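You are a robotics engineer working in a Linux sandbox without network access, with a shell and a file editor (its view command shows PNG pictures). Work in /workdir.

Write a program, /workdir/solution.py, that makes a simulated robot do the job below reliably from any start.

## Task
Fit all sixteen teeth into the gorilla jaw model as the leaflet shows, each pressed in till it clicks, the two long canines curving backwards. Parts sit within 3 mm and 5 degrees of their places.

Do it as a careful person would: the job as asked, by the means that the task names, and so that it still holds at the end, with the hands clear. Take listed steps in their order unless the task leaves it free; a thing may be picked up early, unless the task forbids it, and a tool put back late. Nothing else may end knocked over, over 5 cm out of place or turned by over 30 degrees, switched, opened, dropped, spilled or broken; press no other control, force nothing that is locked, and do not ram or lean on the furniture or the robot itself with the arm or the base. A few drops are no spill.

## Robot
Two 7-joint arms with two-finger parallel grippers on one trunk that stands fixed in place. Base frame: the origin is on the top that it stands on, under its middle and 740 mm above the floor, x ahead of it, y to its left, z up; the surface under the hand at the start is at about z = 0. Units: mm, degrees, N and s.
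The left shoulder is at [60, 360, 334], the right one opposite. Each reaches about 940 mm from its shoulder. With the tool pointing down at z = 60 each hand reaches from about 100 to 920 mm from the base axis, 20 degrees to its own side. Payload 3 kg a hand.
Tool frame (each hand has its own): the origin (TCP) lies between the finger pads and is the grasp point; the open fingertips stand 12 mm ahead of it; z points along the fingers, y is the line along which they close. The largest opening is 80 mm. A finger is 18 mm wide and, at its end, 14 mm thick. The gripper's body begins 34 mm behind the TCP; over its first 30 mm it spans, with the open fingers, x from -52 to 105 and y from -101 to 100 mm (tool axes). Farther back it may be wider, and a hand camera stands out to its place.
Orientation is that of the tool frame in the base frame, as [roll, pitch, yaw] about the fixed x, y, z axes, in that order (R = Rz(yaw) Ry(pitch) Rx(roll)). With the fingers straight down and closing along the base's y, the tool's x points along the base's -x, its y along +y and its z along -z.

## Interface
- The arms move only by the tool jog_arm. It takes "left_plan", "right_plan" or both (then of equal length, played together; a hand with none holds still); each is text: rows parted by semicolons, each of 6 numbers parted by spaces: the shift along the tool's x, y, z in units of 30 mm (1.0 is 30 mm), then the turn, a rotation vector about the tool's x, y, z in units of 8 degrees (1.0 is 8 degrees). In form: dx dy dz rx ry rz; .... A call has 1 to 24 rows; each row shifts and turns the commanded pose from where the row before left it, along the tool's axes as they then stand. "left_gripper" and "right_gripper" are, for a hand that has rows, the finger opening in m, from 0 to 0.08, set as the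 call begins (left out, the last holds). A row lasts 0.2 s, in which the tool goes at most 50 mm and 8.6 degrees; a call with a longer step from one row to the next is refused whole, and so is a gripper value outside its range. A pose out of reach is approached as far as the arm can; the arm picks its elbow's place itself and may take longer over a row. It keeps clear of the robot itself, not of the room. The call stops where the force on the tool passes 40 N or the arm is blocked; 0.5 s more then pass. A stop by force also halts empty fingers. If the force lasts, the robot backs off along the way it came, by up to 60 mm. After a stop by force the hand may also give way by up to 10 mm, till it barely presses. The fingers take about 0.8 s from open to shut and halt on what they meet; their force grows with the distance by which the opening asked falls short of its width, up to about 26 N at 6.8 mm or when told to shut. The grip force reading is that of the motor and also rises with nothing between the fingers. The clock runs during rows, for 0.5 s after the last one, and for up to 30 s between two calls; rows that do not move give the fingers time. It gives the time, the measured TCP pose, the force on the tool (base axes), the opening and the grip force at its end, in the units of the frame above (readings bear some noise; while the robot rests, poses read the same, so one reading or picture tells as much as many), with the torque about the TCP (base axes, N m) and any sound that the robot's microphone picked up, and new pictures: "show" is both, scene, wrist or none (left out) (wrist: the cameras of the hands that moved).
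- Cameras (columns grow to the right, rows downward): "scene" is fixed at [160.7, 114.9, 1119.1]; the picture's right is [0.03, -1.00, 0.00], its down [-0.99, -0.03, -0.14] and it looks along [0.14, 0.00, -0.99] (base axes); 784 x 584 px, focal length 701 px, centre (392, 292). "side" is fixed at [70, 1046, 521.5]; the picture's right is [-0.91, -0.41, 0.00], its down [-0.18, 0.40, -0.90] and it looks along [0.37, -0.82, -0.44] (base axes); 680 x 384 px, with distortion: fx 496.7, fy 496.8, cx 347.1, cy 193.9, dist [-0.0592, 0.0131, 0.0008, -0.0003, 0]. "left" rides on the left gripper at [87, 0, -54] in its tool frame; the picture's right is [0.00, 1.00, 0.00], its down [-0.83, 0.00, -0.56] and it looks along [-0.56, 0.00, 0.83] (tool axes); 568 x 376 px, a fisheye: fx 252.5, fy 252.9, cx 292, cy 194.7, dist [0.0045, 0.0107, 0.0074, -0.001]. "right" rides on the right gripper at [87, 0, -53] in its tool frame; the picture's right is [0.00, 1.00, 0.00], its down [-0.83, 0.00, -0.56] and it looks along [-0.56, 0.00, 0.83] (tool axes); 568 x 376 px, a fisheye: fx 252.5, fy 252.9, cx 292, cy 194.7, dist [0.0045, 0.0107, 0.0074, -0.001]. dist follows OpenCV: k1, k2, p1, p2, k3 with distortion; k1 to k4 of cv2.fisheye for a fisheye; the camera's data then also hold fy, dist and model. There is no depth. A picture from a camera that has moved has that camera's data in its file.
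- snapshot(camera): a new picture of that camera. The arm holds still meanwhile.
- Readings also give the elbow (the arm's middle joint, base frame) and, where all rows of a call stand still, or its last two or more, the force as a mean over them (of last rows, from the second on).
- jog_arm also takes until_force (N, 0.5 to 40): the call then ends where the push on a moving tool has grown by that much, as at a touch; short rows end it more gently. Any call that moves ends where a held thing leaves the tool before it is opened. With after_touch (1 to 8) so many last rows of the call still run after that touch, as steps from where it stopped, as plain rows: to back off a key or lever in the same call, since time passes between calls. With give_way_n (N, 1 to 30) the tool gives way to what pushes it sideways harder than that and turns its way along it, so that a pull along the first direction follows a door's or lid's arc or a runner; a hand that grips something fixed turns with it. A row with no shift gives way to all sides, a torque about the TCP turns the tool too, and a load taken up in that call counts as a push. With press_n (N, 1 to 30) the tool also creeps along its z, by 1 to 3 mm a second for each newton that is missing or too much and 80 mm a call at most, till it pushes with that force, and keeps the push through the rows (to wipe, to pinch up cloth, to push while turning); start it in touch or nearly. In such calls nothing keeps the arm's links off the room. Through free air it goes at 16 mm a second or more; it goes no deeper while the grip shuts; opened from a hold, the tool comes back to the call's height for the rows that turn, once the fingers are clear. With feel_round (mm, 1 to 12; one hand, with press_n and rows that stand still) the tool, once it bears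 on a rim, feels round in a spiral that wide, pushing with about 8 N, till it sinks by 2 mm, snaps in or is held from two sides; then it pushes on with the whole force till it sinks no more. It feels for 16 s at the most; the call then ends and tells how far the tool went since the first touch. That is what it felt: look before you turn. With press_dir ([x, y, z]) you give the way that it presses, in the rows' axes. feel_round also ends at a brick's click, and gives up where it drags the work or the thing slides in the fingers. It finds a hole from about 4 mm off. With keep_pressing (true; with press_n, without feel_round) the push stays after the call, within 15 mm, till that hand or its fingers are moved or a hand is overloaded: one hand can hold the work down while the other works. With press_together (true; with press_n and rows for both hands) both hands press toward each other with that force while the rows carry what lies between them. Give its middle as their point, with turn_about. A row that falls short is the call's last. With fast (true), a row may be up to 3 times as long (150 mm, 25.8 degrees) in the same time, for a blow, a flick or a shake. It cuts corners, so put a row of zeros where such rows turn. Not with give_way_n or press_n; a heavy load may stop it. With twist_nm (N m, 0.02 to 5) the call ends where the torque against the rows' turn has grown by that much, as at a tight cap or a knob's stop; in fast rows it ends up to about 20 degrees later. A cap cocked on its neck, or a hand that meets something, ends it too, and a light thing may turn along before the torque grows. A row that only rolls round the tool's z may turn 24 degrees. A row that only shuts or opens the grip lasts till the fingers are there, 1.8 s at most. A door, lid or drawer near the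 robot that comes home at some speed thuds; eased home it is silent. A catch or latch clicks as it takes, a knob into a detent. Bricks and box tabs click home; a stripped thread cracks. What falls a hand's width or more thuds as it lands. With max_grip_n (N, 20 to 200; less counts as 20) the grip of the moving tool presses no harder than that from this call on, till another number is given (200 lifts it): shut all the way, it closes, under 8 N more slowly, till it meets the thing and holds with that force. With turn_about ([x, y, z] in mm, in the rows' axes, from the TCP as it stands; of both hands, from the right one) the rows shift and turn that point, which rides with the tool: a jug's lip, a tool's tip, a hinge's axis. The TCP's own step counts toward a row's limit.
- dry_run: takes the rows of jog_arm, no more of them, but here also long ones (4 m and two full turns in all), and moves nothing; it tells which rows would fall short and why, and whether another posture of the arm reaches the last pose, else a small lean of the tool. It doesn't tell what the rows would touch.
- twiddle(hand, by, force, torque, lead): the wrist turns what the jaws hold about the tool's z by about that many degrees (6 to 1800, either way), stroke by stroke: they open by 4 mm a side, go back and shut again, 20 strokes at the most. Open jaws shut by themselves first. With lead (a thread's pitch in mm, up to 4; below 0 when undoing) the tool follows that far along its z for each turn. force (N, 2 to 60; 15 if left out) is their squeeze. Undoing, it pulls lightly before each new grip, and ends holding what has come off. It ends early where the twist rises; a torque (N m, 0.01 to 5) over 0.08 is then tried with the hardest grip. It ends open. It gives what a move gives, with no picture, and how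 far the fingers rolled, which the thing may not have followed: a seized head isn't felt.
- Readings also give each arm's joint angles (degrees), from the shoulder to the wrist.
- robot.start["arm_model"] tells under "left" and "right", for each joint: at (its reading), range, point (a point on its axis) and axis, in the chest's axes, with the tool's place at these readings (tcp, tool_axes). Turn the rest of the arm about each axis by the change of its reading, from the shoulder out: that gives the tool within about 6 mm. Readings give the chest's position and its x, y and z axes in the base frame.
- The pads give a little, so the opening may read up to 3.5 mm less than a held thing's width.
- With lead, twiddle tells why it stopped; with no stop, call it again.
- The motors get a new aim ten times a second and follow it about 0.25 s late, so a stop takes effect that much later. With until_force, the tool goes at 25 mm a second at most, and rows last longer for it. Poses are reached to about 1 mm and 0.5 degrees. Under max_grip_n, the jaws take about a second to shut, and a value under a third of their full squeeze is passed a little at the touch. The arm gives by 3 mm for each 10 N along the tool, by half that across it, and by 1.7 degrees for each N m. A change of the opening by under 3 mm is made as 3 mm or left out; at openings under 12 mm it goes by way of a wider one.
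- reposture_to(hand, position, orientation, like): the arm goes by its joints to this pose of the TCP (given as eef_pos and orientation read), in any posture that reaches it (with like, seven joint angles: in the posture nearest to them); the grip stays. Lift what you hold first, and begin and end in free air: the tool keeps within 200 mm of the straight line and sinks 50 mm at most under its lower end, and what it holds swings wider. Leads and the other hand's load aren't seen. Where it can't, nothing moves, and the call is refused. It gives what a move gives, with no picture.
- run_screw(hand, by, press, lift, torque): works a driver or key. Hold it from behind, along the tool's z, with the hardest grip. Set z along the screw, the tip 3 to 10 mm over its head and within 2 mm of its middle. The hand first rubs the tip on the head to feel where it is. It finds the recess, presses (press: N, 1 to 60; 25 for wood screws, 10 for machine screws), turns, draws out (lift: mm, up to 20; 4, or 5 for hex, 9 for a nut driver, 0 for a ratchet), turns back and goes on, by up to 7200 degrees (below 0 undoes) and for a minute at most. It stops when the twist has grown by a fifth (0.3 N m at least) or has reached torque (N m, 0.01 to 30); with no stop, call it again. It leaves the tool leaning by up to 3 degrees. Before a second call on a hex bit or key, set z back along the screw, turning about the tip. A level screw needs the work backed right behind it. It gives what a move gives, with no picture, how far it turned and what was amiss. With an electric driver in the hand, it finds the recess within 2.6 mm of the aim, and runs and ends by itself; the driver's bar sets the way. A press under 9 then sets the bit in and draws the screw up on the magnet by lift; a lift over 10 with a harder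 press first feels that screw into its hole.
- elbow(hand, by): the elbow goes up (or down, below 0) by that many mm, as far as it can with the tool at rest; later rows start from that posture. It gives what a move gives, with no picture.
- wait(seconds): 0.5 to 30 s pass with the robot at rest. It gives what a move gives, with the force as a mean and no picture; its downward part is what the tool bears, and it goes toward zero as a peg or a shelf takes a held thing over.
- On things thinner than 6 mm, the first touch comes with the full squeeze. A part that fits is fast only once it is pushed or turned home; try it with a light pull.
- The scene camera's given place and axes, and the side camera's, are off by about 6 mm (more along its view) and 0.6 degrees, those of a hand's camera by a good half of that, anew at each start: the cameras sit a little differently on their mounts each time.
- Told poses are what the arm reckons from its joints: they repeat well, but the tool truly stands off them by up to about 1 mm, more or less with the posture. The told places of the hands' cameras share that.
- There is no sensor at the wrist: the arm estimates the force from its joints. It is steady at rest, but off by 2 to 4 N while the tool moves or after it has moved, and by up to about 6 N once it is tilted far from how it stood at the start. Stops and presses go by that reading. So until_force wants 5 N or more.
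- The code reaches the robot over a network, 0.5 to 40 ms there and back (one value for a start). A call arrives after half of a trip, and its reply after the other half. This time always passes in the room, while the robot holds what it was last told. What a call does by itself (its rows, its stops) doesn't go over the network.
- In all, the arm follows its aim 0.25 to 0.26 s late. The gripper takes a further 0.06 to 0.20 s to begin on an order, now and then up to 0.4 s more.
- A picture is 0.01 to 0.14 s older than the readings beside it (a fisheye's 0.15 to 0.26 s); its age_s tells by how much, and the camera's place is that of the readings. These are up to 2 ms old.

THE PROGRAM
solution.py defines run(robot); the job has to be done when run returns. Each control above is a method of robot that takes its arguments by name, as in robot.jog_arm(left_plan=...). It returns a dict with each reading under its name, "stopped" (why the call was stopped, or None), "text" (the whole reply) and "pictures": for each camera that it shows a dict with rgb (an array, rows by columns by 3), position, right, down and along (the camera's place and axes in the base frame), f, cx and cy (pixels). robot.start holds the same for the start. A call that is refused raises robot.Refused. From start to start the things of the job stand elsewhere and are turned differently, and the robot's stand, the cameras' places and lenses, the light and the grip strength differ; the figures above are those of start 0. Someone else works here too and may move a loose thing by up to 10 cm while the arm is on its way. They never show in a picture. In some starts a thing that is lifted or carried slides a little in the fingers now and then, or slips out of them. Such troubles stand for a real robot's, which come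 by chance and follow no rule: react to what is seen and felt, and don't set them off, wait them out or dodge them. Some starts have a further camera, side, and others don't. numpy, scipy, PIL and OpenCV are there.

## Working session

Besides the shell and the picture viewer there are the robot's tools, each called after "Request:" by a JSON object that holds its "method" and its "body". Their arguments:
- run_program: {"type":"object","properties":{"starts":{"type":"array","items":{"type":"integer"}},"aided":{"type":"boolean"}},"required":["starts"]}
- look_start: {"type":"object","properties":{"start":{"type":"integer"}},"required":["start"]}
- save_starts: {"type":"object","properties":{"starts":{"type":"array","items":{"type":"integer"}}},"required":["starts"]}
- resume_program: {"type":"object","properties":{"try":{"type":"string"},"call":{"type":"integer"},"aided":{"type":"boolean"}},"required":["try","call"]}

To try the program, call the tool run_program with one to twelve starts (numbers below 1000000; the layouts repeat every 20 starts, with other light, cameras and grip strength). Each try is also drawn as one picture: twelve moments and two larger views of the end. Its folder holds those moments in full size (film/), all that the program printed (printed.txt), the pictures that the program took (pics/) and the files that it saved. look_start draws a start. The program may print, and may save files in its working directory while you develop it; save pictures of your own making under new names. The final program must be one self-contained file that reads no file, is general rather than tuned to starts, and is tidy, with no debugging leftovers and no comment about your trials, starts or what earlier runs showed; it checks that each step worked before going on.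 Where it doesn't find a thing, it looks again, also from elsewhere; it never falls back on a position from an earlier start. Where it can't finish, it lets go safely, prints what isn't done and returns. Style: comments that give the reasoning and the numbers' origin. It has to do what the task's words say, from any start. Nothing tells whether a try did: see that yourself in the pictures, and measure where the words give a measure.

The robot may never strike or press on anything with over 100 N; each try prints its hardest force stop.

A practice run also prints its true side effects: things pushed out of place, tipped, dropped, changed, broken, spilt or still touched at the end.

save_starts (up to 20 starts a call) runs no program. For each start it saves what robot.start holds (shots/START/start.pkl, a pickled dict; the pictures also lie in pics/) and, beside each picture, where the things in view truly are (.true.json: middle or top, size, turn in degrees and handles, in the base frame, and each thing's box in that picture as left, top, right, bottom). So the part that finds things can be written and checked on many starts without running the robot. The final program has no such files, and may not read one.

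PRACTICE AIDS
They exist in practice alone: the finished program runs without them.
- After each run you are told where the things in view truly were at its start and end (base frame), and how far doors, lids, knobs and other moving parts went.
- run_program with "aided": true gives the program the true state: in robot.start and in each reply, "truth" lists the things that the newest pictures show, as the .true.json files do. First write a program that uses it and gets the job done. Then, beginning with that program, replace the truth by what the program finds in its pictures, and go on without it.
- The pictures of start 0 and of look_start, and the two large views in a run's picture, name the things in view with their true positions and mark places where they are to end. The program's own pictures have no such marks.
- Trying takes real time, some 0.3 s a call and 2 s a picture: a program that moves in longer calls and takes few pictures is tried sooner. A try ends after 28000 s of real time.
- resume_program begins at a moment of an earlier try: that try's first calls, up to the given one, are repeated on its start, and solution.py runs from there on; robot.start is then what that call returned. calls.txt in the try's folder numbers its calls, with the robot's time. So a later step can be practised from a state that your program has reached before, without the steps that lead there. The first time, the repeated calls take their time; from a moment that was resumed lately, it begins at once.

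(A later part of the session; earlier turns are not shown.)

Request:
{"method": "run_program", "body": {"starts": [300,301,302,303,304,305,306,307,308,309,310,311]}}

```text
start 300: the program ran to its end; ended at 3762 s after 2073 calls; force stops 3, the hardest at 215 N; side effects: none; picture: runs/066_start300/film.png
truly, at the start (base frame, mm): gorilla jaw model middle [262.0, 138.0, 47.0], turned 99.0 degrees; molar tooth middle [322.0, 343.0, 11.0], turned 59.0 degrees; incisor tooth middle [472.0, 367.0, 7.0], turned 156.0 degrees; canine tooth middle [468.0, 590.0, 11.0], turned 41.0 degrees; premolar tooth middle [475.0, 393.0, 10.0], turned 3.0 degrees; molar tooth middle [302.0, 430.0, 12.0], turned 6.0 degrees; incisor tooth middle [530.0, 376.0, 9.0], turned 90.0 degrees; molar tooth middle [339.0, 498.0, 12.0], turned -173.0 degrees; premolar tooth middle [511.0, 265.0, 10.0], turned 136.0 degrees; molar tooth middle [335.0, -188.0, 11.0], turned -134.0 degrees; premolar tooth middle [277.0, -150.0, 10.0], turned 123.0 degrees; incisor tooth middle [319.0, -27.0, 7.0], turned 150.0 degrees; molar tooth middle [524.0, -125.0, 11.0], turned -16.0 degrees; premolar tooth middle [515.0, -202.0, 10.0], turned -57.0 degrees; canine tooth middle [455.0, 91.0, 11.0], turned 175.0 degrees; molar tooth middle [533.0, 44.0, 11.0], turned 162.0 degrees
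truly, at the end (base frame, mm): gorilla jaw model middle [265.0, 139.0, 47.0], turned 99.0 degrees; molar tooth middle [251.0, 86.0, 52.0], turned 99.0 degrees; incisor tooth middle [356.0, 180.0, 55.0], turned -80.0 degrees; canine tooth middle [355.0, 103.0, 63.0], turned 98.0 degrees; premolar tooth middle [314.0, 197.0, 53.0], turned -82.0 degrees; molar tooth middle [221.0, 81.0, 52.0], turned -81.0 degrees; incisor tooth middle [364.0, 145.0, 55.0], turned 100.0 degrees; molar tooth middle [206.0, 180.0, 52.0], turned 100.0 degrees; premolar tooth middle [330.0, 98.0, 53.0], turned -79.0 degrees; molar tooth middle [266.0, 190.0, 52.0], turned 98.0 degrees; premolar tooth middle [292.0, 194.0, 53.0], turned 99.0 degrees; incisor tooth middle [361.0, 163.0, 55.0], turned -80.0 degrees; molar tooth middle [236.0, 185.0, 52.0], turned 99.0 degrees; premolar tooth middle [308.0, 95.0, 53.0], turned -82.0 degrees; canine tooth middle [340.0, 200.0, 63.0], turned 97.0 degrees; molar tooth middle [281.0, 91.0, 52.0], turned -82.0 degrees
Beginning anew: the tooth slipped out.
Beginning anew: the premolar doesn't show in the hand.
Beginning anew: the tooth slipped out.
Beginning anew: the premolar can't be brought anywhere as it is held.
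Beginning anew: the premolar doesn't show in the hand.
Beginning anew: the premolar doesn't show in the hand.
Beginning anew: the incisor didn't click.
Beginning anew: the incisor isn't where it was.
Beginning anew: the incisor doesn't show in the hand.
Beginning anew: the incisor doesn't show in the hand.
Beginning anew: the tooth slipped out.
Beginning anew: the incisor isn't where it was.
Beginning anew: from close by, there is no room to take the incisor.
Beginning anew: from close by, there is no room to take the incisor.
Beginning anew: a rack or the jaw has been moved.
Beginning anew: from close by, there is no room to take the incisor.
Beginning anew: from close by, there is no room to take the incisor.
Beginning anew: from close by, there is no room to take the incisor.
Beginning anew: the incisor doesn't show in the hand.
Beginning anew: the incisor's root didn't find the hole.
Beginning anew: the incisor doesn't show in the hand.
Beginning anew: the incisor's root didn't find the hole.
Beginning anew: the incisor that clicked isn't in its socket.
Beginning anew: the incisor doesn't show in the hand.
Beginning anew: the incisor doesn't show in the hand.
Beginning anew: a rack or the jaw has been moved.
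Beginning anew: the canine doesn't show in the hand.
All sixteen teeth have clicked home.

start 301: the program ran to its end; ended at 1656 s after 1031 calls; force stops 0; side effects: none; picture: runs/066_start301/film.png
truly, at the start (base frame, mm): gorilla jaw model middle [294.0, -56.0, 47.0], turned -103.0 degrees; molar tooth middle [308.0, 107.0, 12.0], turned -118.0 degrees; incisor tooth middle [471.0, -181.0, 9.0], turned 32.0 degrees; canine tooth middle [509.0, -9.0, 11.0], turned 118.0 degrees; premolar tooth middle [418.0, 337.0, 10.0], turned -105.0 degrees; molar tooth middle [484.0, 168.0, 12.0], turned -45.0 degrees; incisor tooth middle [325.0, 352.0, 9.0], turned -7.0 degrees; molar tooth middle [297.0, 314.0, 12.0], turned 100.0 degrees; premolar tooth middle [486.0, 40.0, 10.0], turned 160.0 degrees; molar tooth middle [442.0, -448.0, 11.0], turned 61.0 degrees; premolar tooth middle [479.0, -307.0, 10.0], turned -89.0 degrees; incisor tooth middle [533.0, -300.0, 7.0], turned 4.0 degrees; molar tooth middle [298.0, -257.0, 11.0], turned 64.0 degrees; premolar tooth middle [331.0, -378.0, 10.0], turned -80.0 degrees; canine tooth middle [558.0, -464.0, 11.0], turned -142.0 degrees; molar tooth middle [342.0, -451.0, 11.0], turned -161.0 degrees
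truly, at the end (base frame, mm): gorilla jaw model middle [294.0, -57.0, 47.0], turned -103.0 degrees; molar tooth middle [273.0, -103.0, 52.0], turned -103.0 degrees; incisor tooth middle [193.0, -61.0, 55.0], turned -103.0 degrees; canine tooth middle [223.0, 10.0, 63.0], turned -104.0 degrees; premolar tooth middle [248.0, -97.0, 53.0], turned -104.0 degrees; molar tooth middle [303.0, -110.0, 52.0], turned 77.0 degrees; incisor tooth middle [199.0, -25.0, 55.0], turned -103.0 degrees; molar tooth middle [333.0, -117.0, 52.0], turned -103.0 degrees; premolar tooth middle [270.0, 0.0, 53.0], turned 77.0 degrees; molar tooth middle [356.0, -20.0, 52.0], turned -103.0 degrees; premolar tooth middle [248.0, 5.0, 53.0], turned 76.0 degrees; incisor tooth middle [195.0, -43.0, 55.0], turned 78.0 degrees; molar tooth middle [296.0, -6.0, 52.0], turned -103.0 degrees; premolar tooth middle [226.0, -92.0, 53.0], turned -104.0 degrees; canine tooth middle [201.0, -85.0, 63.0], turned -103.0 degrees; molar tooth middle [326.0, -13.0, 52.0], turned -103.0 degrees
All sixteen teeth have clicked home.

start 302: the program ran to its end; ended at 1921 s after 1122 calls; force stops 0; side effects: none; picture: runs/066_start302/film.png
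truly, at the start (base frame, mm): gorilla jaw model middle [423.0, -10.0, 47.0], turned -90.0 degrees; molar tooth middle [474.0, 247.0, 11.0], turned 92.0 degrees; incisor tooth middle [321.0, 139.0, 9.0], turned -105.0 degrees; canine tooth middle [482.0, 437.0, 11.0], turned 171.0 degrees; premolar tooth middle [295.0, 266.0, 10.0], turned 76.0 degrees; molar tooth middle [494.0, 308.0, 12.0], turned -122.0 degrees; incisor tooth middle [467.0, 180.0, 7.0], turned 129.0 degrees; molar tooth middle [440.0, 136.0, 13.0], turned 109.0 degrees; premolar tooth middle [290.0, 127.0, 10.0], turned 64.0 degrees; molar tooth middle [291.0, -272.0, 11.0], turned -5.0 degrees; premolar tooth middle [310.0, -178.0, 10.0], turned -121.0 degrees; incisor tooth middle [329.0, -363.0, 7.0], turned 17.0 degrees; molar tooth middle [520.0, -305.0, 11.0], turned 98.0 degrees; premolar tooth middle [436.0, -405.0, 10.0], turned 162.0 degrees; canine tooth middle [532.0, -197.0, 11.0], turned -111.0 degrees; molar tooth middle [497.0, -269.0, 11.0], turned -101.0 degrees
truly, at the end (base frame, mm): gorilla jaw model middle [423.0, -10.0, 47.0], turned -90.0 degrees; molar tooth middle [414.0, 40.0, 52.0], turned 89.0 degrees; incisor tooth middle [326.0, 17.0, 55.0], turned -90.0 degrees; canine tooth middle [339.0, 39.0, 63.0], turned -91.0 degrees; premolar tooth middle [388.0, 40.0, 53.0], turned -89.0 degrees; molar tooth middle [414.0, -60.0, 52.0], turned 91.0 degrees; incisor tooth middle [326.0, -36.0, 55.0], turned 90.0 degrees; molar tooth middle [445.0, 40.0, 52.0], turned -91.0 degrees; premolar tooth middle [365.0, 40.0, 53.0], turned -92.0 degrees; molar tooth middle [444.0, -60.0, 52.0], turned 90.0 degrees; premolar tooth middle [365.0, -60.0, 53.0], turned -90.0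 degrees; incisor tooth middle [324.0, -1.0, 55.0], turned -91.0 degrees; molar tooth middle [475.0, 40.0, 52.0], turned -90.0 degrees; premolar tooth middle [387.0, -60.0, 53.0], turned -91.0 degrees; canine tooth middle [339.0, -59.0, 63.0], turned -91.0 degrees; molar tooth middle [475.0, -60.0, 52.0], turned -91.0 degrees
Beginning anew: from close by, there is no room to take the molar.
All sixteen teeth have clicked home.

start 303: the program ran to its end; ended at 2468 s after 1203 calls; force stops 0; side effects: none; picture: runs/066_start303/film.png
truly, at the start (base frame, mm): gorilla jaw model middle [379.0, 145.0, 47.0], turned -82.0 degrees; molar tooth middle [310.0, 297.0, 11.0], turned -34.0 degrees; incisor tooth middle [457.0, 533.0, 7.0], turned -95.0 degrees; canine tooth middle [344.0, 437.0, 11.0], turned 120.0 degrees; premolar tooth middle [482.0, 348.0, 10.0], turned -171.0 degrees; molar tooth middle [518.0, 401.0, 12.0], turned 10.0 degrees; incisor tooth middle [323.0, 383.0, 7.0], turned -75.0 degrees; molar tooth middle [486.0, 428.0, 12.0], turned -88.0 degrees; premolar tooth middle [435.0, 520.0, 10.0], turned 30.0 degrees; molar tooth middle [381.0, -253.0, 11.0], turned -152.0 degrees; premolar tooth middle [528.0, 0.0, 10.0], turned 74.0 degrees; incisor tooth middle [478.0, -198.0, 7.0], turned 106.0 degrees; molar tooth middle [477.0, -32.0, 11.0], turned -171.0 degrees; premolar tooth middle [328.0, -275.0, 10.0], turned 96.0 degrees; canine tooth middle [304.0, -166.0, 11.0], turned -50.0 degrees; molar tooth middle [490.0, -96.0, 11.0], turned -82.0 degrees
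truly, at the end (base frame, mm): gorilla jaw model middle [380.0, 145.0, 47.0], turned -82.0 degrees; molar tooth middle [408.0, 99.0, 52.0], turned -83.0 degrees; incisor tooth middle [288.0, 105.0, 55.0], turned -82.0 degrees; canine tooth middle [544.0, 117.0, 12.0], turned 124.0 degrees; premolar tooth middle [329.0, 87.0, 53.0], turned -82.0 degrees; molar tooth middle [424.0, 202.0, 52.0], turned -82.0 degrees; incisor tooth middle [280.0, 158.0, 55.0], turned 99.0 degrees; molar tooth middle [378.0, 95.0, 52.0], turned -82.0 degrees; premolar tooth middle [315.0, 186.0, 53.0], turned -81.0 degrees; molar tooth middle [394.0, 198.0, 52.0], turned -81.0 degrees; premolar tooth middle [337.0, 190.0, 53.0], turned -81.0 degrees; incisor tooth middle [281.0, 140.0, 55.0], turned 100.0 degrees; molar tooth middle [438.0, 103.0, 52.0], turned 98.0 degrees; premolar tooth middle [352.0, 91.0, 53.0], turned 97.0 degrees; canine tooth middle [304.0, 85.0, 63.0], turned -81.0 degrees; molar tooth middle [363.0, 194.0, 52.0], turned -81.0 degrees
Beginning anew: from close by, there is no room to take the incisor.
Beginning anew: from close by, there is no room to take the incisor.
Beginning anew: the tooth slipped out.
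Not every canine could be fitted; going on with the other teeth.
Beginning anew: from close by, there is no room to take the canine.
Beginning anew: from close by, there is no room to take the canine.
Not every canine could be fitted; going on with the other teeth.
Not done: canine.

start 304: the program ran to its end; ended at 1900 s after 1119 calls; force stops 0; side effects: none; picture: runs/066_start304/film.png
truly, at the start (base frame, mm): gorilla jaw model middle [359.0, 65.0, 47.0], turned 100.0 degrees; molar tooth middle [519.0, 314.0, 11.0], turned -60.0 degrees; incisor tooth middle [360.0, 239.0, 7.0], turned 144.0 degrees; canine tooth middle [358.0, 500.0, 11.0], turned -115.0 degrees; premolar tooth middle [420.0, 216.0, 10.0], turned 171.0 degrees; molar tooth middle [302.0, 456.0, 11.0], turned -170.0 degrees; incisor tooth middle [457.0, 361.0, 9.0], turned 39.0 degrees; molar tooth middle [301.0, 324.0, 12.0], turned -48.0 degrees; premolar tooth middle [524.0, 252.0, 10.0], turned 83.0 degrees; molar tooth middle [492.0, -319.0, 11.0], turned -7.0 degrees; premolar tooth middle [326.0, -275.0, 10.0], turned -105.0 degrees; incisor tooth middle [460.0, -193.0, 7.0], turned 88.0 degrees; molar tooth middle [299.0, -97.0, 11.0], turned 84.0 degrees; premolar tooth middle [479.0, -112.0, 10.0], turned 27.0 degrees; canine tooth middle [235.0, -194.0, 11.0], turned 130.0 degrees; molar tooth middle [231.0, -136.0, 11.0], turned 114.0 degrees
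truly, at the end (base frame, mm): gorilla jaw model middle [359.0, 65.0, 47.0], turned 100.0 degrees; molar tooth middle [376.0, 17.0, 52.0], turned -79.0 degrees; incisor tooth middle [458.0, 73.0, 55.0], turned -81.0 degrees; canine tooth middle [433.0, 128.0, 63.0], turned 100.0 degrees; premolar tooth middle [386.0, 120.0, 53.0], turned -76.0 degrees; molar tooth middle [330.0, 111.0, 52.0], turned 100.0 degrees; incisor tooth middle [455.0, 91.0, 55.0], turned 101.0 degrees; molar tooth middle [360.0, 116.0, 52.0], turned 99.0 degrees; premolar tooth middle [403.0, 22.0, 53.0], turned -79.0 degrees; molar tooth middle [316.0, 7.0, 52.0], turned -80.0 degrees; premolar tooth middle [425.0, 26.0, 53.0], turned 100.0 degrees; incisor tooth middle [450.0, 108.0, 55.0], turned 100.0 degrees; molar tooth middle [346.0, 12.0, 52.0], turned -81.0 degrees; premolar tooth middle [408.0, 124.0, 53.0], turned 101.0 degrees; canine tooth middle [450.0, 31.0, 63.0], turned 100.0 degrees; molar tooth middle [300.0, 106.0, 52.0], turned 100.0 degrees
Beginning anew: from close by, there is no room to take the molar.
All sixteen teeth have clicked home.

start 305: the program ran to its end; ended at 1805 s after 1091 calls; force stops 0; side effects: none; picture: runs/066_start305/film.png
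truly, at the start (base frame, mm): gorilla jaw model middle [432.0, 121.0, 47.0], turned 94.0 degrees; molar tooth middle [374.0, 328.0, 28.0], turned -6.0 degrees; incisor tooth middle [330.0, 374.0, 7.0], turned 39.0 degrees; canine tooth middle [462.0, 269.0, 11.0], turned 127.0 degrees; premolar tooth middle [365.0, 265.0, 10.0], turned 127.0 degrees; molar tooth middle [519.0, 432.0, 12.0], turned -3.0 degrees; incisor tooth middle [329.0, 529.0, 9.0], turned -57.0 degrees; molar tooth middle [294.0, 323.0, 12.0], turned -163.0 degrees; premolar tooth middle [405.0, 518.0, 10.0], turned -146.0 degrees; molar tooth middle [338.0, -263.0, 11.0], turned 154.0 degrees; premolar tooth middle [337.0, -16.0, 10.0], turned -87.0 degrees; incisor tooth middle [284.0, -100.0, 7.0], turned 134.0 degrees; molar tooth middle [333.0, -206.0, 11.0], turned -93.0 degrees; premolar tooth middle [515.0, -245.0, 10.0], turned 155.0 degrees; canine tooth middle [434.0, -87.0, 39.0], turned 1.0 degrees; molar tooth middle [514.0, -150.0, 11.0], turned -106.0 degrees
truly, at the end (base frame, mm): gorilla jaw model middle [432.0, 120.0, 47.0], turned 94.0 degrees; molar tooth middle [384.0, 67.0, 52.0], turned 94.0 degrees; incisor tooth middle [530.0, 136.0, 55.0], turned -86.0 degrees; canine tooth middle [512.0, 175.0, 63.0], turned 93.0 degrees; premolar tooth middle [493.0, 75.0, 53.0], turned 93.0 degrees; molar tooth middle [414.0, 69.0, 52.0], turned -88.0 degrees; incisor tooth middle [527.0, 154.0, 55.0], turned -86.0 degrees; molar tooth middle [444.0, 71.0, 52.0], turned -86.0 degrees; premolar tooth middle [486.0, 174.0, 53.0], turned 93.0 degrees; molar tooth middle [377.0, 167.0, 52.0], turned 94.0 degrees; premolar tooth middle [464.0, 173.0, 53.0], turned 93.0 degrees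; incisor tooth middle [531.0, 118.0, 55.0], turned 94.0 degrees; molar tooth middle [407.0, 169.0, 52.0], turned 94.0 degrees; premolar tooth middle [471.0, 73.0, 53.0], turned 94.0 degrees; canine tooth middle [519.0, 77.0, 63.0], turned 93.0 degrees; molar tooth middle [438.0, 171.0, 52.0], turned 92.0 degrees
Beginning anew: the incisor isn't where it was.
All sixteen teeth have clicked home.

start 306: the program ran to its end; ended at 2042 s after 1185 calls; force stops 0; side effects: none; picture: runs/066_start306/film.png
truly, at the start (base frame, mm): gorilla jaw model middle [423.0, 90.0, 47.0], turned -90.0 degrees; molar tooth middle [322.0, 315.0, 11.0], turned 43.0 degrees; incisor tooth middle [377.0, -47.0, 7.0], turned -26.0 degrees; canine tooth middle [267.0, 525.0, 11.0], turned 93.0 degrees; premolar tooth middle [388.0, 218.0, 10.0], turned -44.0 degrees; molar tooth middle [304.0, 404.0, 12.0], turned -139.0 degrees; incisor tooth middle [495.0, 299.0, 9.0], turned 34.0 degrees; molar tooth middle [418.0, 500.0, 12.0], turned 44.0 degrees; premolar tooth middle [290.0, 229.0, 10.0], turned 119.0 degrees; molar tooth middle [481.0, -198.0, 12.0], turned 155.0 degrees; premolar tooth middle [472.0, -285.0, 10.0], turned -121.0 degrees; incisor tooth middle [529.0, -51.0, 7.0], turned 1.0 degrees; molar tooth middle [535.0, -145.0, 11.0], turned 58.0 degrees; premolar tooth middle [527.0, -220.0, 10.0], turned -4.0 degrees; canine tooth middle [495.0, -27.0, 11.0], turned 59.0 degrees; molar tooth middle [322.0, -158.0, 11.0], turned 83.0 degrees
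truly, at the end (base frame, mm): gorilla jaw model middle [423.0, 90.0, 47.0], turned -90.0 degrees; molar tooth middle [475.0, 40.0, 52.0], turned 90.0 degrees; incisor tooth middle [324.0, 99.0, 55.0], turned -90.0 degrees; canine tooth middle [339.0, 139.0, 63.0], turned -92.0 degrees; premolar tooth middle [365.0, 40.0, 53.0], turned -91.0 degrees; molar tooth middle [444.0, 140.0, 52.0], turned 90.0 degrees; incisor tooth middle [326.0, 117.0, 55.0], turned -91.0 degrees; molar tooth middle [414.0, 40.0, 52.0], turned 90.0 degrees; premolar tooth middle [365.0, 140.0, 53.0], turned -90.0 degrees; molar tooth middle [444.0, 40.0, 52.0], turned 90.0 degrees; premolar tooth middle [387.0, 140.0, 53.0], turned 89.0 degrees; incisor tooth middle [324.0, 81.0, 55.0], turned -89.0 degrees; molar tooth middle [475.0, 140.0, 52.0], turned 90.0 degrees; premolar tooth middle [387.0, 40.0, 53.0], turned -91.0 degrees; canine tooth middle [339.0, 41.0, 63.0], turned -90.0 degrees; molar tooth middle [414.0, 140.0, 52.0], turned -91.0 degrees
All sixteen teeth have clicked home.

start 307: the program ran to its end; ended at 1823 s after 1104 calls; force stops 0; side effects: none; picture: runs/066_start307/film.png
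truly, at the start (base frame, mm): gorilla jaw model middle [310.0, 11.0, 47.0], turned 88.0 degrees; molar tooth middle [250.0, 265.0, 11.0], turned 159.0 degrees; incisor tooth middle [512.0, 159.0, 9.0], turned 153.0 degrees; canine tooth middle [459.0, 453.0, 11.0], turned 113.0 degrees; premolar tooth middle [418.0, 141.0, 10.0], turned -101.0 degrees; molar tooth middle [277.0, 387.0, 12.0], turned 46.0 degrees; incisor tooth middle [450.0, 317.0, 7.0], turned 59.0 degrees; molar tooth middle [475.0, 309.0, 12.0], turned 127.0 degrees; premolar tooth middle [271.0, 189.0, 10.0], turned 146.0 degrees; molar tooth middle [380.0, -352.0, 11.0], turned 159.0 degrees; premolar tooth middle [435.0, -222.0, 10.0], turned -151.0 degrees; incisor tooth middle [447.0, -364.0, 7.0], turned -99.0 degrees; molar tooth middle [266.0, -363.0, 11.0], turned -33.0 degrees; premolar tooth middle [471.0, -272.0, 10.0], turned 160.0 degrees; canine tooth middle [325.0, -407.0, 11.0], turned 123.0 degrees; molar tooth middle [261.0, -222.0, 11.0], turned -176.0 degrees
truly, at the end (base frame, mm): gorilla jaw model middle [310.0, 11.0, 47.0], turned 88.0 degrees; molar tooth middle [317.0, -39.0, 52.0], turned -92.0 degrees; incisor tooth middle [408.0, 35.0, 55.0], turned -91.0 degrees; canine tooth middle [392.0, -41.0, 63.0], turned 88.0 degrees; premolar tooth middle [344.0, -40.0, 53.0], turned -91.0 degrees; molar tooth middle [321.0, 61.0, 52.0], turned -92.0 degrees; incisor tooth middle [406.0, -19.0, 55.0], turned -92.0 degrees; molar tooth middle [260.0, 63.0, 52.0], turned -92.0 degrees; premolar tooth middle [347.0, 60.0, 53.0], turned -92.0 degrees; molar tooth middle [287.0, -38.0, 52.0], turned -92.0 degrees; premolar tooth middle [366.0, -41.0, 53.0], turned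 -93.0 degrees; incisor tooth middle [409.0, 17.0, 55.0], turned 88.0 degrees; molar tooth middle [290.0, 62.0, 52.0], turned -92.0 degrees; premolar tooth middle [370.0, 59.0, 53.0], turned -92.0 degrees; canine tooth middle [395.0, 57.0, 63.0], turned 87.0 degrees; molar tooth middle [256.0, -37.0, 52.0], turned -92.0 degrees
Beginning anew: from close by, there is no room to take the incisor.
Beginning anew: from close by, there is no room to take the incisor.
All sixteen teeth have clicked home.

start 308: the program ran to its end; ended at 2264 s after 1247 calls; force stops 0; side effects: none; picture: runs/066_start308/film.png
truly, at the start (base frame, mm): gorilla jaw model middle [373.0, 140.0, 47.0], turned -90.0 degrees; molar tooth middle [328.0, 551.0, 11.0], turned -46.0 degrees; incisor tooth middle [277.0, 429.0, 9.0], turned -115.0 degrees; canine tooth middle [295.0, 288.0, 11.0], turned 151.0 degrees; premolar tooth middle [239.0, 288.0, 10.0], turned 104.0 degrees; molar tooth middle [432.0, 512.0, 12.0], turned -152.0 degrees; incisor tooth middle [512.0, 293.0, 9.0], turned 174.0 degrees; molar tooth middle [294.0, 481.0, 11.0], turned 57.0 degrees; premolar tooth middle [434.0, 350.0, 10.0], turned 125.0 degrees; molar tooth middle [357.0, 12.0, 11.0], turned 130.0 degrees; premolar tooth middle [270.0, -166.0, 10.0], turned 173.0 degrees; incisor tooth middle [473.0, -180.0, 7.0], turned 59.0 degrees; molar tooth middle [475.0, -130.0, 11.0], turned 17.0 degrees; premolar tooth middle [282.0, -10.0, 10.0], turned 96.0 degrees; canine tooth middle [384.0, -87.0, 39.0], turned 6.0 degrees; molar tooth middle [377.0, -248.0, 11.0], turned 114.0 degrees
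truly, at the end (base frame, mm): gorilla jaw model middle [374.0, 141.0, 47.0], turned -90.0 degrees; molar tooth middle [425.0, 191.0, 52.0], turned -91.0 degrees; incisor tooth middle [274.0, 132.0, 55.0], turned -91.0 degrees; canine tooth middle [290.0, 190.0, 63.0], turned -92.0 degrees; premolar tooth middle [315.0, 191.0, 53.0], turned 89.0 degrees; molar tooth middle [364.0, 91.0, 52.0], turned 89.0 degrees; incisor tooth middle [275.0, 150.0, 55.0], turned -90.0 degrees; molar tooth middle [364.0, 191.0, 52.0], turned -91.0 degrees; premolar tooth middle [338.0, 91.0, 53.0], turned -92.0 degrees; molar tooth middle [395.0, 191.0, 52.0], turned -91.0 degrees; premolar tooth middle [338.0, 191.0, 53.0], turned -91.0 degrees; incisor tooth middle [276.0, 114.0, 55.0], turned 90.0 degrees; molar tooth middle [395.0, 91.0, 52.0], turned 90.0 degrees; premolar tooth middle [315.0, 91.0, 53.0], turned -91.0 degrees; canine tooth middle [289.0, 92.0, 63.0], turned -91.0 degrees; molar tooth middle [425.0, 91.0, 52.0], turned 90.0 degrees
Beginning anew: from close by, there is no room to take the canine.
Beginning anew: from close by, there is no room to take the canine.
Beginning anew: from close by, there is no room to take the molar.
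Beginning anew: the canine didn't come along.
Beginning anew: the hand met something on its way down to the canine.
Beginning anew: the fingers missed the incisor.
Beginning anew: from close by, there is no room to take the incisor.
All sixteen teeth have clicked home.

start 309: the program ran to its end; ended at 1846 s after 1078 calls; force stops 0; side effects: none; picture: runs/066_start309/film.png
truly, at the start (base frame, mm): gorilla jaw model middle [426.0, 28.0, 47.0], turned -91.0 degrees; molar tooth middle [490.0, 236.0, 11.0], turned 139.0 degrees; incisor tooth middle [473.0, 146.0, 7.0], turned -160.0 degrees; canine tooth middle [519.0, 314.0, 11.0], turned -92.0 degrees; premolar tooth middle [329.0, 305.0, 10.0], turned 24.0 degrees; molar tooth middle [524.0, 411.0, 12.0], turned 120.0 degrees; incisor tooth middle [296.0, 458.0, 9.0], turned -74.0 degrees; molar tooth middle [493.0, 166.0, 12.0], turned -172.0 degrees; premolar tooth middle [447.0, 460.0, 10.0], turned -39.0 degrees; molar tooth middle [430.0, -379.0, 11.0], turned 175.0 degrees; premolar tooth middle [295.0, -251.0, 10.0], turned -88.0 degrees; incisor tooth middle [508.0, -329.0, 7.0], turned 113.0 degrees; molar tooth middle [463.0, -299.0, 11.0], turned -156.0 degrees; premolar tooth middle [305.0, -322.0, 10.0], turned 124.0 degrees; canine tooth middle [334.0, -367.0, 11.0], turned 41.0 degrees; molar tooth middle [361.0, -103.0, 11.0], turned 168.0 degrees
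truly, at the end (base frame, mm): gorilla jaw model middle [427.0, 28.0, 47.0], turned -91.0 degrees; molar tooth middle [417.0, -22.0, 52.0], turned 89.0 degrees; incisor tooth middle [330.0, 56.0, 55.0], turned -93.0 degrees; canine tooth middle [343.0, 78.0, 63.0], turned -92.0 degrees; premolar tooth middle [368.0, -21.0, 53.0], turned -91.0 degrees; molar tooth middle [479.0, 77.0, 52.0], turned 89.0 degrees; incisor tooth middle [328.0, 21.0, 55.0], turned -90.0 degrees; molar tooth middle [449.0, 78.0, 52.0], turned -91.0 degrees; premolar tooth middle [392.0, 79.0, 53.0], turned -92.0 degrees; molar tooth middle [478.0, -23.0, 52.0], turned 89.0 degrees; premolar tooth middle [390.0, -21.0, 53.0], turned -91.0 degrees; incisor tooth middle [329.0, 3.0, 55.0], turned 91.0 degrees; molar tooth middle [447.0, -22.0, 52.0], turned 90.0 degrees; premolar tooth middle [369.0, 79.0, 53.0], turned -91.0 degrees; canine tooth middle [342.0, -20.0, 63.0], turned -92.0 degrees; molar tooth middle [418.0, 78.0, 52.0], turned -92.0 degrees
Beginning anew: from close by, there is no room to take the premolar.
Beginning anew: from close by, there is no room to take the incisor.
Beginning anew: from close by, there is no room to take the incisor.
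Beginning anew: from close by, there is no room to take the incisor.
All sixteen teeth have clicked home.

start 310: the program ran to its end; ended at 2203 s after 1227 calls; force stops 0; side effects: none; picture: runs/066_start310/film.png
truly, at the start (base frame, mm): gorilla jaw model middle [306.0, 91.0, 47.0], turned -88.0 degrees; molar tooth middle [283.0, 253.0, 11.0], turned 91.0 degrees; incisor tooth middle [360.0, 230.0, 9.0], turned 74.0 degrees; canine tooth middle [510.0, 161.0, 11.0], turned 72.0 degrees; premolar tooth middle [481.0, 478.0, 10.0], turned -143.0 degrees; molar tooth middle [331.0, 491.0, 12.0], turned 40.0 degrees; incisor tooth middle [556.0, 256.0, 9.0], turned 120.0 degrees; molar tooth middle [438.0, 353.0, 12.0], turned 55.0 degrees; premolar tooth middle [267.0, 415.0, 10.0], turned 14.0 degrees; molar tooth middle [486.0, -75.0, 11.0], turned 179.0 degrees; premolar tooth middle [488.0, -284.0, 10.0], turned -142.0 degrees; incisor tooth middle [315.0, -272.0, 7.0], turned -169.0 degrees; molar tooth middle [307.0, -185.0, 11.0], turned 68.0 degrees; premolar tooth middle [348.0, -52.0, 10.0], turned -150.0 degrees; canine tooth middle [547.0, -169.0, 11.0], turned -35.0 degrees; molar tooth middle [385.0, -302.0, 11.0], turned 13.0 degrees
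truly, at the end (base frame, mm): gorilla jaw model middle [306.0, 92.0, 47.0], turned -88.0 degrees; molar tooth middle [298.0, 42.0, 52.0], turned 93.0 degrees; incisor tooth middle [208.0, 115.0, 55.0], turned -88.0 degrees; canine tooth middle [224.0, 40.0, 63.0], turned -88.0 degrees; premolar tooth middle [269.0, 141.0, 53.0], turned -87.0 degrees; molar tooth middle [326.0, 142.0, 52.0], turned -88.0 degrees; incisor tooth middle [210.0, 62.0, 55.0], turned -87.0 degrees; molar tooth middle [329.0, 43.0, 52.0], turned 92.0 degrees; premolar tooth middle [249.0, 40.0, 53.0], turned 92.0 degrees; molar tooth middle [359.0, 44.0, 52.0], turned 90.0 degrees; premolar tooth middle [246.0, 140.0, 53.0], turned -88.0 degrees; incisor tooth middle [207.0, 98.0, 55.0], turned -87.0 degrees; molar tooth middle [356.0, 143.0, 52.0], turned -88.0 degrees; premolar tooth middle [272.0, 41.0, 53.0], turned -89.0 degrees; canine tooth middle [220.0, 138.0, 63.0], turned -87.0 degrees; molar tooth middle [295.0, 142.0, 52.0], turned -88.0 degrees
Beginning anew: from close by, there is no room to take the incisor.
Beginning anew: the incisor isn't where it was.
Beginning anew: the incisor isn't where it was.
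Beginning anew: from close by, there is no room to take the premolar.
Beginning anew: the tooth slipped out.
Beginning anew: from close by, there is no room to take the incisor.
Beginning anew: from close by, there is no room to take the incisor.
All sixteen teeth have clicked home.

start 311: the program ran to its end; ended at 1823 s after 1099 calls; force stops 0; side effects: none; picture: runs/066_start311/film.png
truly, at the start (base frame, mm): gorilla jaw model middle [443.0, 62.0, 47.0], turned -87.0 degrees; molar tooth middle [292.0, 330.0, 11.0], turned -93.0 degrees; incisor tooth middle [340.0, 458.0, 9.0], turned 91.0 degrees; canine tooth middle [525.0, 333.0, 11.0], turned -112.0 degrees; premolar tooth middle [355.0, 219.0, 10.0], turned 68.0 degrees; molar tooth middle [538.0, 385.0, 12.0], turned -51.0 degrees; incisor tooth middle [380.0, 215.0, 9.0], turned 18.0 degrees; molar tooth middle [392.0, 471.0, 12.0], turned -64.0 degrees; premolar tooth middle [492.0, 249.0, 10.0], turned 121.0 degrees; molar tooth middle [385.0, -333.0, 11.0], turned -177.0 degrees; premolar tooth middle [534.0, -260.0, 10.0], turned 95.0 degrees; incisor tooth middle [497.0, -126.0, 7.0], turned 146.0 degrees; molar tooth middle [354.0, -141.0, 11.0], turned 39.0 degrees; premolar tooth middle [498.0, -179.0, 10.0], turned -90.0 degrees; canine tooth middle [533.0, -149.0, 11.0], turned -116.0 degrees; molar tooth middle [312.0, -299.0, 11.0], turned -100.0 degrees
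truly, at the end (base frame, mm): gorilla jaw model middle [444.0, 62.0, 47.0], turned -87.0 degrees; molar tooth middle [437.0, 11.0, 52.0], turned 93.0 degrees; incisor tooth middle [344.0, 65.0, 55.0], turned -86.0 degrees; canine tooth middle [357.0, 106.0, 63.0], turned -87.0 degrees; premolar tooth middle [388.0, 8.0, 53.0], turned -87.0 degrees; molar tooth middle [468.0, 13.0, 52.0], turned 94.0 degrees; incisor tooth middle [345.0, 83.0, 55.0], turned -86.0 degrees; molar tooth middle [432.0, 111.0, 52.0], turned 93.0 degrees; premolar tooth middle [405.0, 110.0, 53.0], turned 94.0 degrees; molar tooth middle [498.0, 15.0, 52.0], turned 93.0 degrees; premolar tooth middle [411.0, 10.0, 53.0], turned -88.0 degrees; incisor tooth middle [345.0, 47.0, 55.0], turned 94.0 degrees; molar tooth middle [462.0, 113.0, 52.0], turned 93.0 degrees; premolar tooth middle [383.0, 108.0, 53.0], turned 92.0 degrees; canine tooth middle [362.0, 8.0, 63.0], turned -87.0 degrees; molar tooth middle [492.0, 114.0, 52.0], turned 93.0 degrees
All sixteen teeth have clicked home.
```

```bash
cd /workdir; cmp solution.py dev/final_066.py && echo same; sed -n '/    def take(self/,/    def drag(self/p' dev/core.py; sed -n '/^def find_held/,/^def \|^class /p' dev/core.py
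```

```text
same
    def take(self, stop):
        arm, tooth = stop.arm, stop.tooth
        reply = arm.feel(stop.R, stop.p)
        if reply["stopped"]:
            self.planner.barred.append(stop)
            raise Setback(f"the hand met something on its way down to the {tooth.kind}")
        arm.confirm(reply)
        width = arm.grip(0)
        self.world.teeth.remove(tooth)
        self.hints.append(tooth.middle)
        arm.load = stop
        if not min(2 * tooth.shape.half.min(), stop.hold.width) - 5 < width < stop.hold.width + 3:
            arm.release(stop.gap)
            self.world.teeth.append(replace(tooth, trust=0.))
            raise Setback(f"the fingers missed the {tooth.kind}")

    def bring(self, take, targets):
        """Carry the held tooth over the best target and aim there from a picture; gives the stop to go down to."""
        arm, kind = take.arm, take.tooth.kind
        stop, sought = self.planner.best(list(targets(take.hold)), [arm]), []
        for _ in range(5):
            if stop is None:
                raise Setback(f"the {kind} can't be brought anywhere as it is held")
            # With its tip 25 mm over the rim, the root doesn't hide the hole from the camera.
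            view = self.hover(stop, 25 + SHAPES[kind].depth - stop.drop)
            if not arm.holding():
                raise Setback(f"the {kind} slipped out")
            R, p = arm.pose()
            held = squared(find_held(view, arm.load.hold.tooth(kind, R, p), R, p, arm.read("finger_gap")), R[:, 1])
            hold = Hold(held.R.T @ R, (p - held.p) @ held.R, take.hold.width)
            arm.load, view.hand[-1] = replace(take, hold=hold), held.solid(.5)
            away = not self.refresh(view, stop.fixture, stop.tooth.p) and stop.fixture not in sought
            if away:
                sought.append(stop.fixture)
                self.find_again(stop.fixture, [arm])
            before, stop = stop, self.planner.best(list(targets(hold)), [arm])
            if stop and self.alike(stop, before) and not away:
                return stop
        raise Setback(f"the aim for the {kind} doesn't settle")

    @staticmethod
    def enter(stop, short):
        """Lower a root into its hole, to this much short of the stop.

        Where the tip meets the rim, it is tried nearer the camera and farther from it:
        that is the way in which a picture errs most. A tip finds its hole from 2.4 mm off.
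        """
        arm, along = stop.arm, unit(stop.R[:, 0] * (1, 1, 0))
        rim = stop.p[2] - stop.drop + stop.tooth.shape.depth  # the TCP's height at which the tip is level with it
        for aside in (0, 3, -3, 6, -6):
            p = stop.p + aside * along
            arm.reach(stop.R, np.r_[p[:2], max(arm.aim[1][2], rim + 5)])
            arm.move(stop.R, p + short * UP, until_force=TOUCH)
            if not arm.holding():
                break
            if arm.pose()[1][2] < rim - 5:
                return
            arm.reach(stop.R, np.r_[p[:2], max(arm.aim[1][2], rim) + 5])
        raise Setback(f"the {stop.tooth.kind}'s root didn't find the hole")

    def leave(self, stop):
        """Let go of the tooth at a stop. It is looked at again before it is next taken."""
        failures = stop.arm.load.tooth.failures
        stop.arm.release(stop.gap)
        self.world.teeth.append(replace(stop.tooth, trust=.5, failures=failures))

    def stand_up(self, take, targets):
        """From lying to standing in a rack."""
        self.take(take)
        stop = self.bring(take, targets)
        self.enter(stop, 0.)
        self.leave(stop)

    def fit(self, take, targets):
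        """From standing to its socket."""
        self.take(take)
        stop = self.bring(take, targets)
        arm, clicks = stop.arm, stop.arm.clicks
        self.enter(stop, 3.)
        # The arm is a spring of 3 mm for each 10 N, so steps of 2 mm raise the push by 7 N each.
        # A socket takes up to 25 N, and the reading may be 6 N off.
        for _ in range(14):
            if arm.clicks > clicks or arm.read("contact_force")[2] > 32 or not arm.holding():
                break
            if arm.shift(-2 * UP, step=1.)["stopped"]:
                break
        arm.move(*arm.pose())  # take the push off before the fingers let go
        if arm.clicks == clicks:
            self.leave(stop)
            raise Setback(f"the {take.tooth.kind} didn't click")
        arm.release(stop.gap)
        self.world.fitted.append(stop.hole)

    def shift(self, take, targets):
        """From a tight place to a clearing."""
        self.take(take)
        stop = self.planner.best(list(targets(take.hold)), [take.arm])
        if stop is None:
            raise Setback(f"no clearing is in reach of the {take.tooth.kind}")
        self.set_down(stop)

    def drag(self, stop):
def find_held(view, guess, R, p, gap):
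    """The tooth in a hand at this pose, for it may have slid or turned between the pads."""
    # In the fingers' shade a crown may look black, and its sides can't be told from the pads.
    side, view = np.array([[[-60, gap / 2 - 2, -40], [60, 60, 60]]]), copy(view)
    view.hand, view.evidence = [(R, p, side), (R @ rz(180), p, side)], view.evidence + view.shows["dark"][..., None]
    ray = unit(guess.middle - view.p)
    axes = np.c_[ray, R[:, 1], np.cross(ray, R[:, 1])]

    def rated(start, spread):
        tooth, met = fit_tooth(view, start, spread, axes=axes, reaches=(8, 6, 4, 3, 2))
        total, mean = Sketch(view, tooth).support(view.evidence)
        slid = np.hypot(length(tooth.middle - guess.middle) / 30, length(turn_of(tooth.R @ guess.R.T)) / 60)
        return total * met * np.exp(-slid ** 2) * (mean > .2), met, tooth

    # A picture tells little of depth and pitch, so the grip is believed as long as the outline agrees with it.
    score, met, tooth = rated(guess, (.6, 1, 2, 3, 1, 2))
    if met > .75 and score > 0 and length(tooth.middle - guess.middle) < 2.5:
        return tooth
    starts = [guess, tooth]
    for roll, count in ((0, 6), (-40, 2), (40, 2)):  # taken by two corners, it rolls till its sides lie on the pads
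        rolled = guess.turned(turn(roll * guess.R[:, 2]), guess.p)
        moved = [rolled.turned(turn(pitch * R[:, 1]), guess.middle).moved(np.eye(3), R @ (x, 0, z))
                 for x, z, pitch in grid(range(-12, 13, 4), range(-8, 13, 4), range(-45, 46, 15))]
        starts += sorted(moved, key=lambda start: -Sketch(view, start).support(view.evidence)[0])[:count]
    score, met, tooth = max([(1.1 * score, met, tooth)] + [rated(start, (3, 1, 3, 3, 8, 3)) for start in starts],
                            key=lambda option: option[0])
    if score <= 0 or met < .45:
        raise Setback(f"the {guess.kind} doesn't show in the hand")
    return tooth


def squared(tooth, pads):
```

View /workdir/runs/066_start300/film.png

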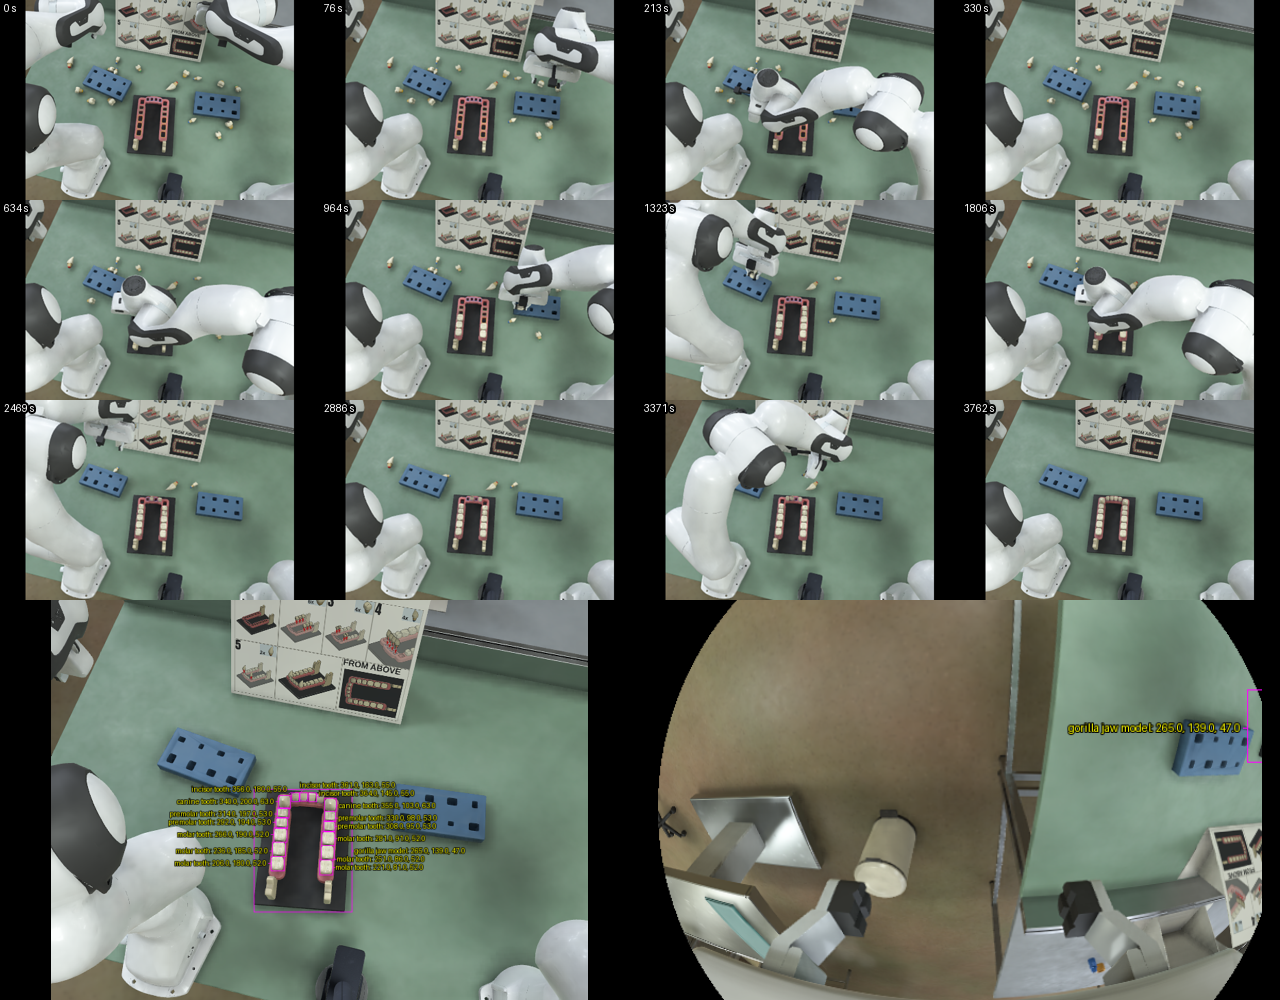

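```bash
cd /workdir; wc -l src/*.py; cat runs/066_start300/printed.txt | head -60; ls runs/066_start300 | head; ls runs/066_start300/pics | wc -l
```

```text
    84 src/a_base.py
   164 src/b_models.py
   387 src/c_view.py
   159 src/d_fix.py
   249 src/e_arm.py
   142 src/f_world.py
   467 src/g_plan.py
   515 src/h_job.py
  2167 total
Beginning anew: the tooth slipped out.
Beginning anew: the premolar doesn't show in the hand.
Beginning anew: the tooth slipped out.
Beginning anew: the premolar can't be brought anywhere as it is held.
Beginning anew: the premolar doesn't show in the hand.
Beginning anew: the premolar doesn't show in the hand.
Beginning anew: the incisor didn't click.
Beginning anew: the incisor isn't where it was.
Beginning anew: the incisor doesn't show in the hand.
Beginning anew: the incisor doesn't show in the hand.
Beginning anew: the tooth slipped out.
Beginning anew: the incisor isn't where it was.
Beginning anew: from close by, there is no room to take the incisor.
Beginning anew: from close by, there is no room to take the incisor.
Beginning anew: a rack or the jaw has been moved.
Beginning anew: from close by, there is no room to take the incisor.
Beginning anew: from close by, there is no room to take the incisor.
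Beginning anew: from close by, there is no room to take the incisor.
Beginning anew: the incisor doesn't show in the hand.
Beginning anew: the incisor's root didn't find the hole.
Beginning anew: the incisor doesn't show in the hand.
Beginning anew: the incisor's root didn't find the hole.
Beginning anew: the incisor that clicked isn't in its socket.
Beginning anew: the incisor doesn't show in the hand.
Beginning anew: the incisor doesn't show in the hand.
Beginning anew: a rack or the jaw has been moved.
Beginning anew: the canine doesn't show in the hand.
All sixteen teeth have clicked home.
calls.txt
film
film.png
pics
printed.txt
solution.py
370
```

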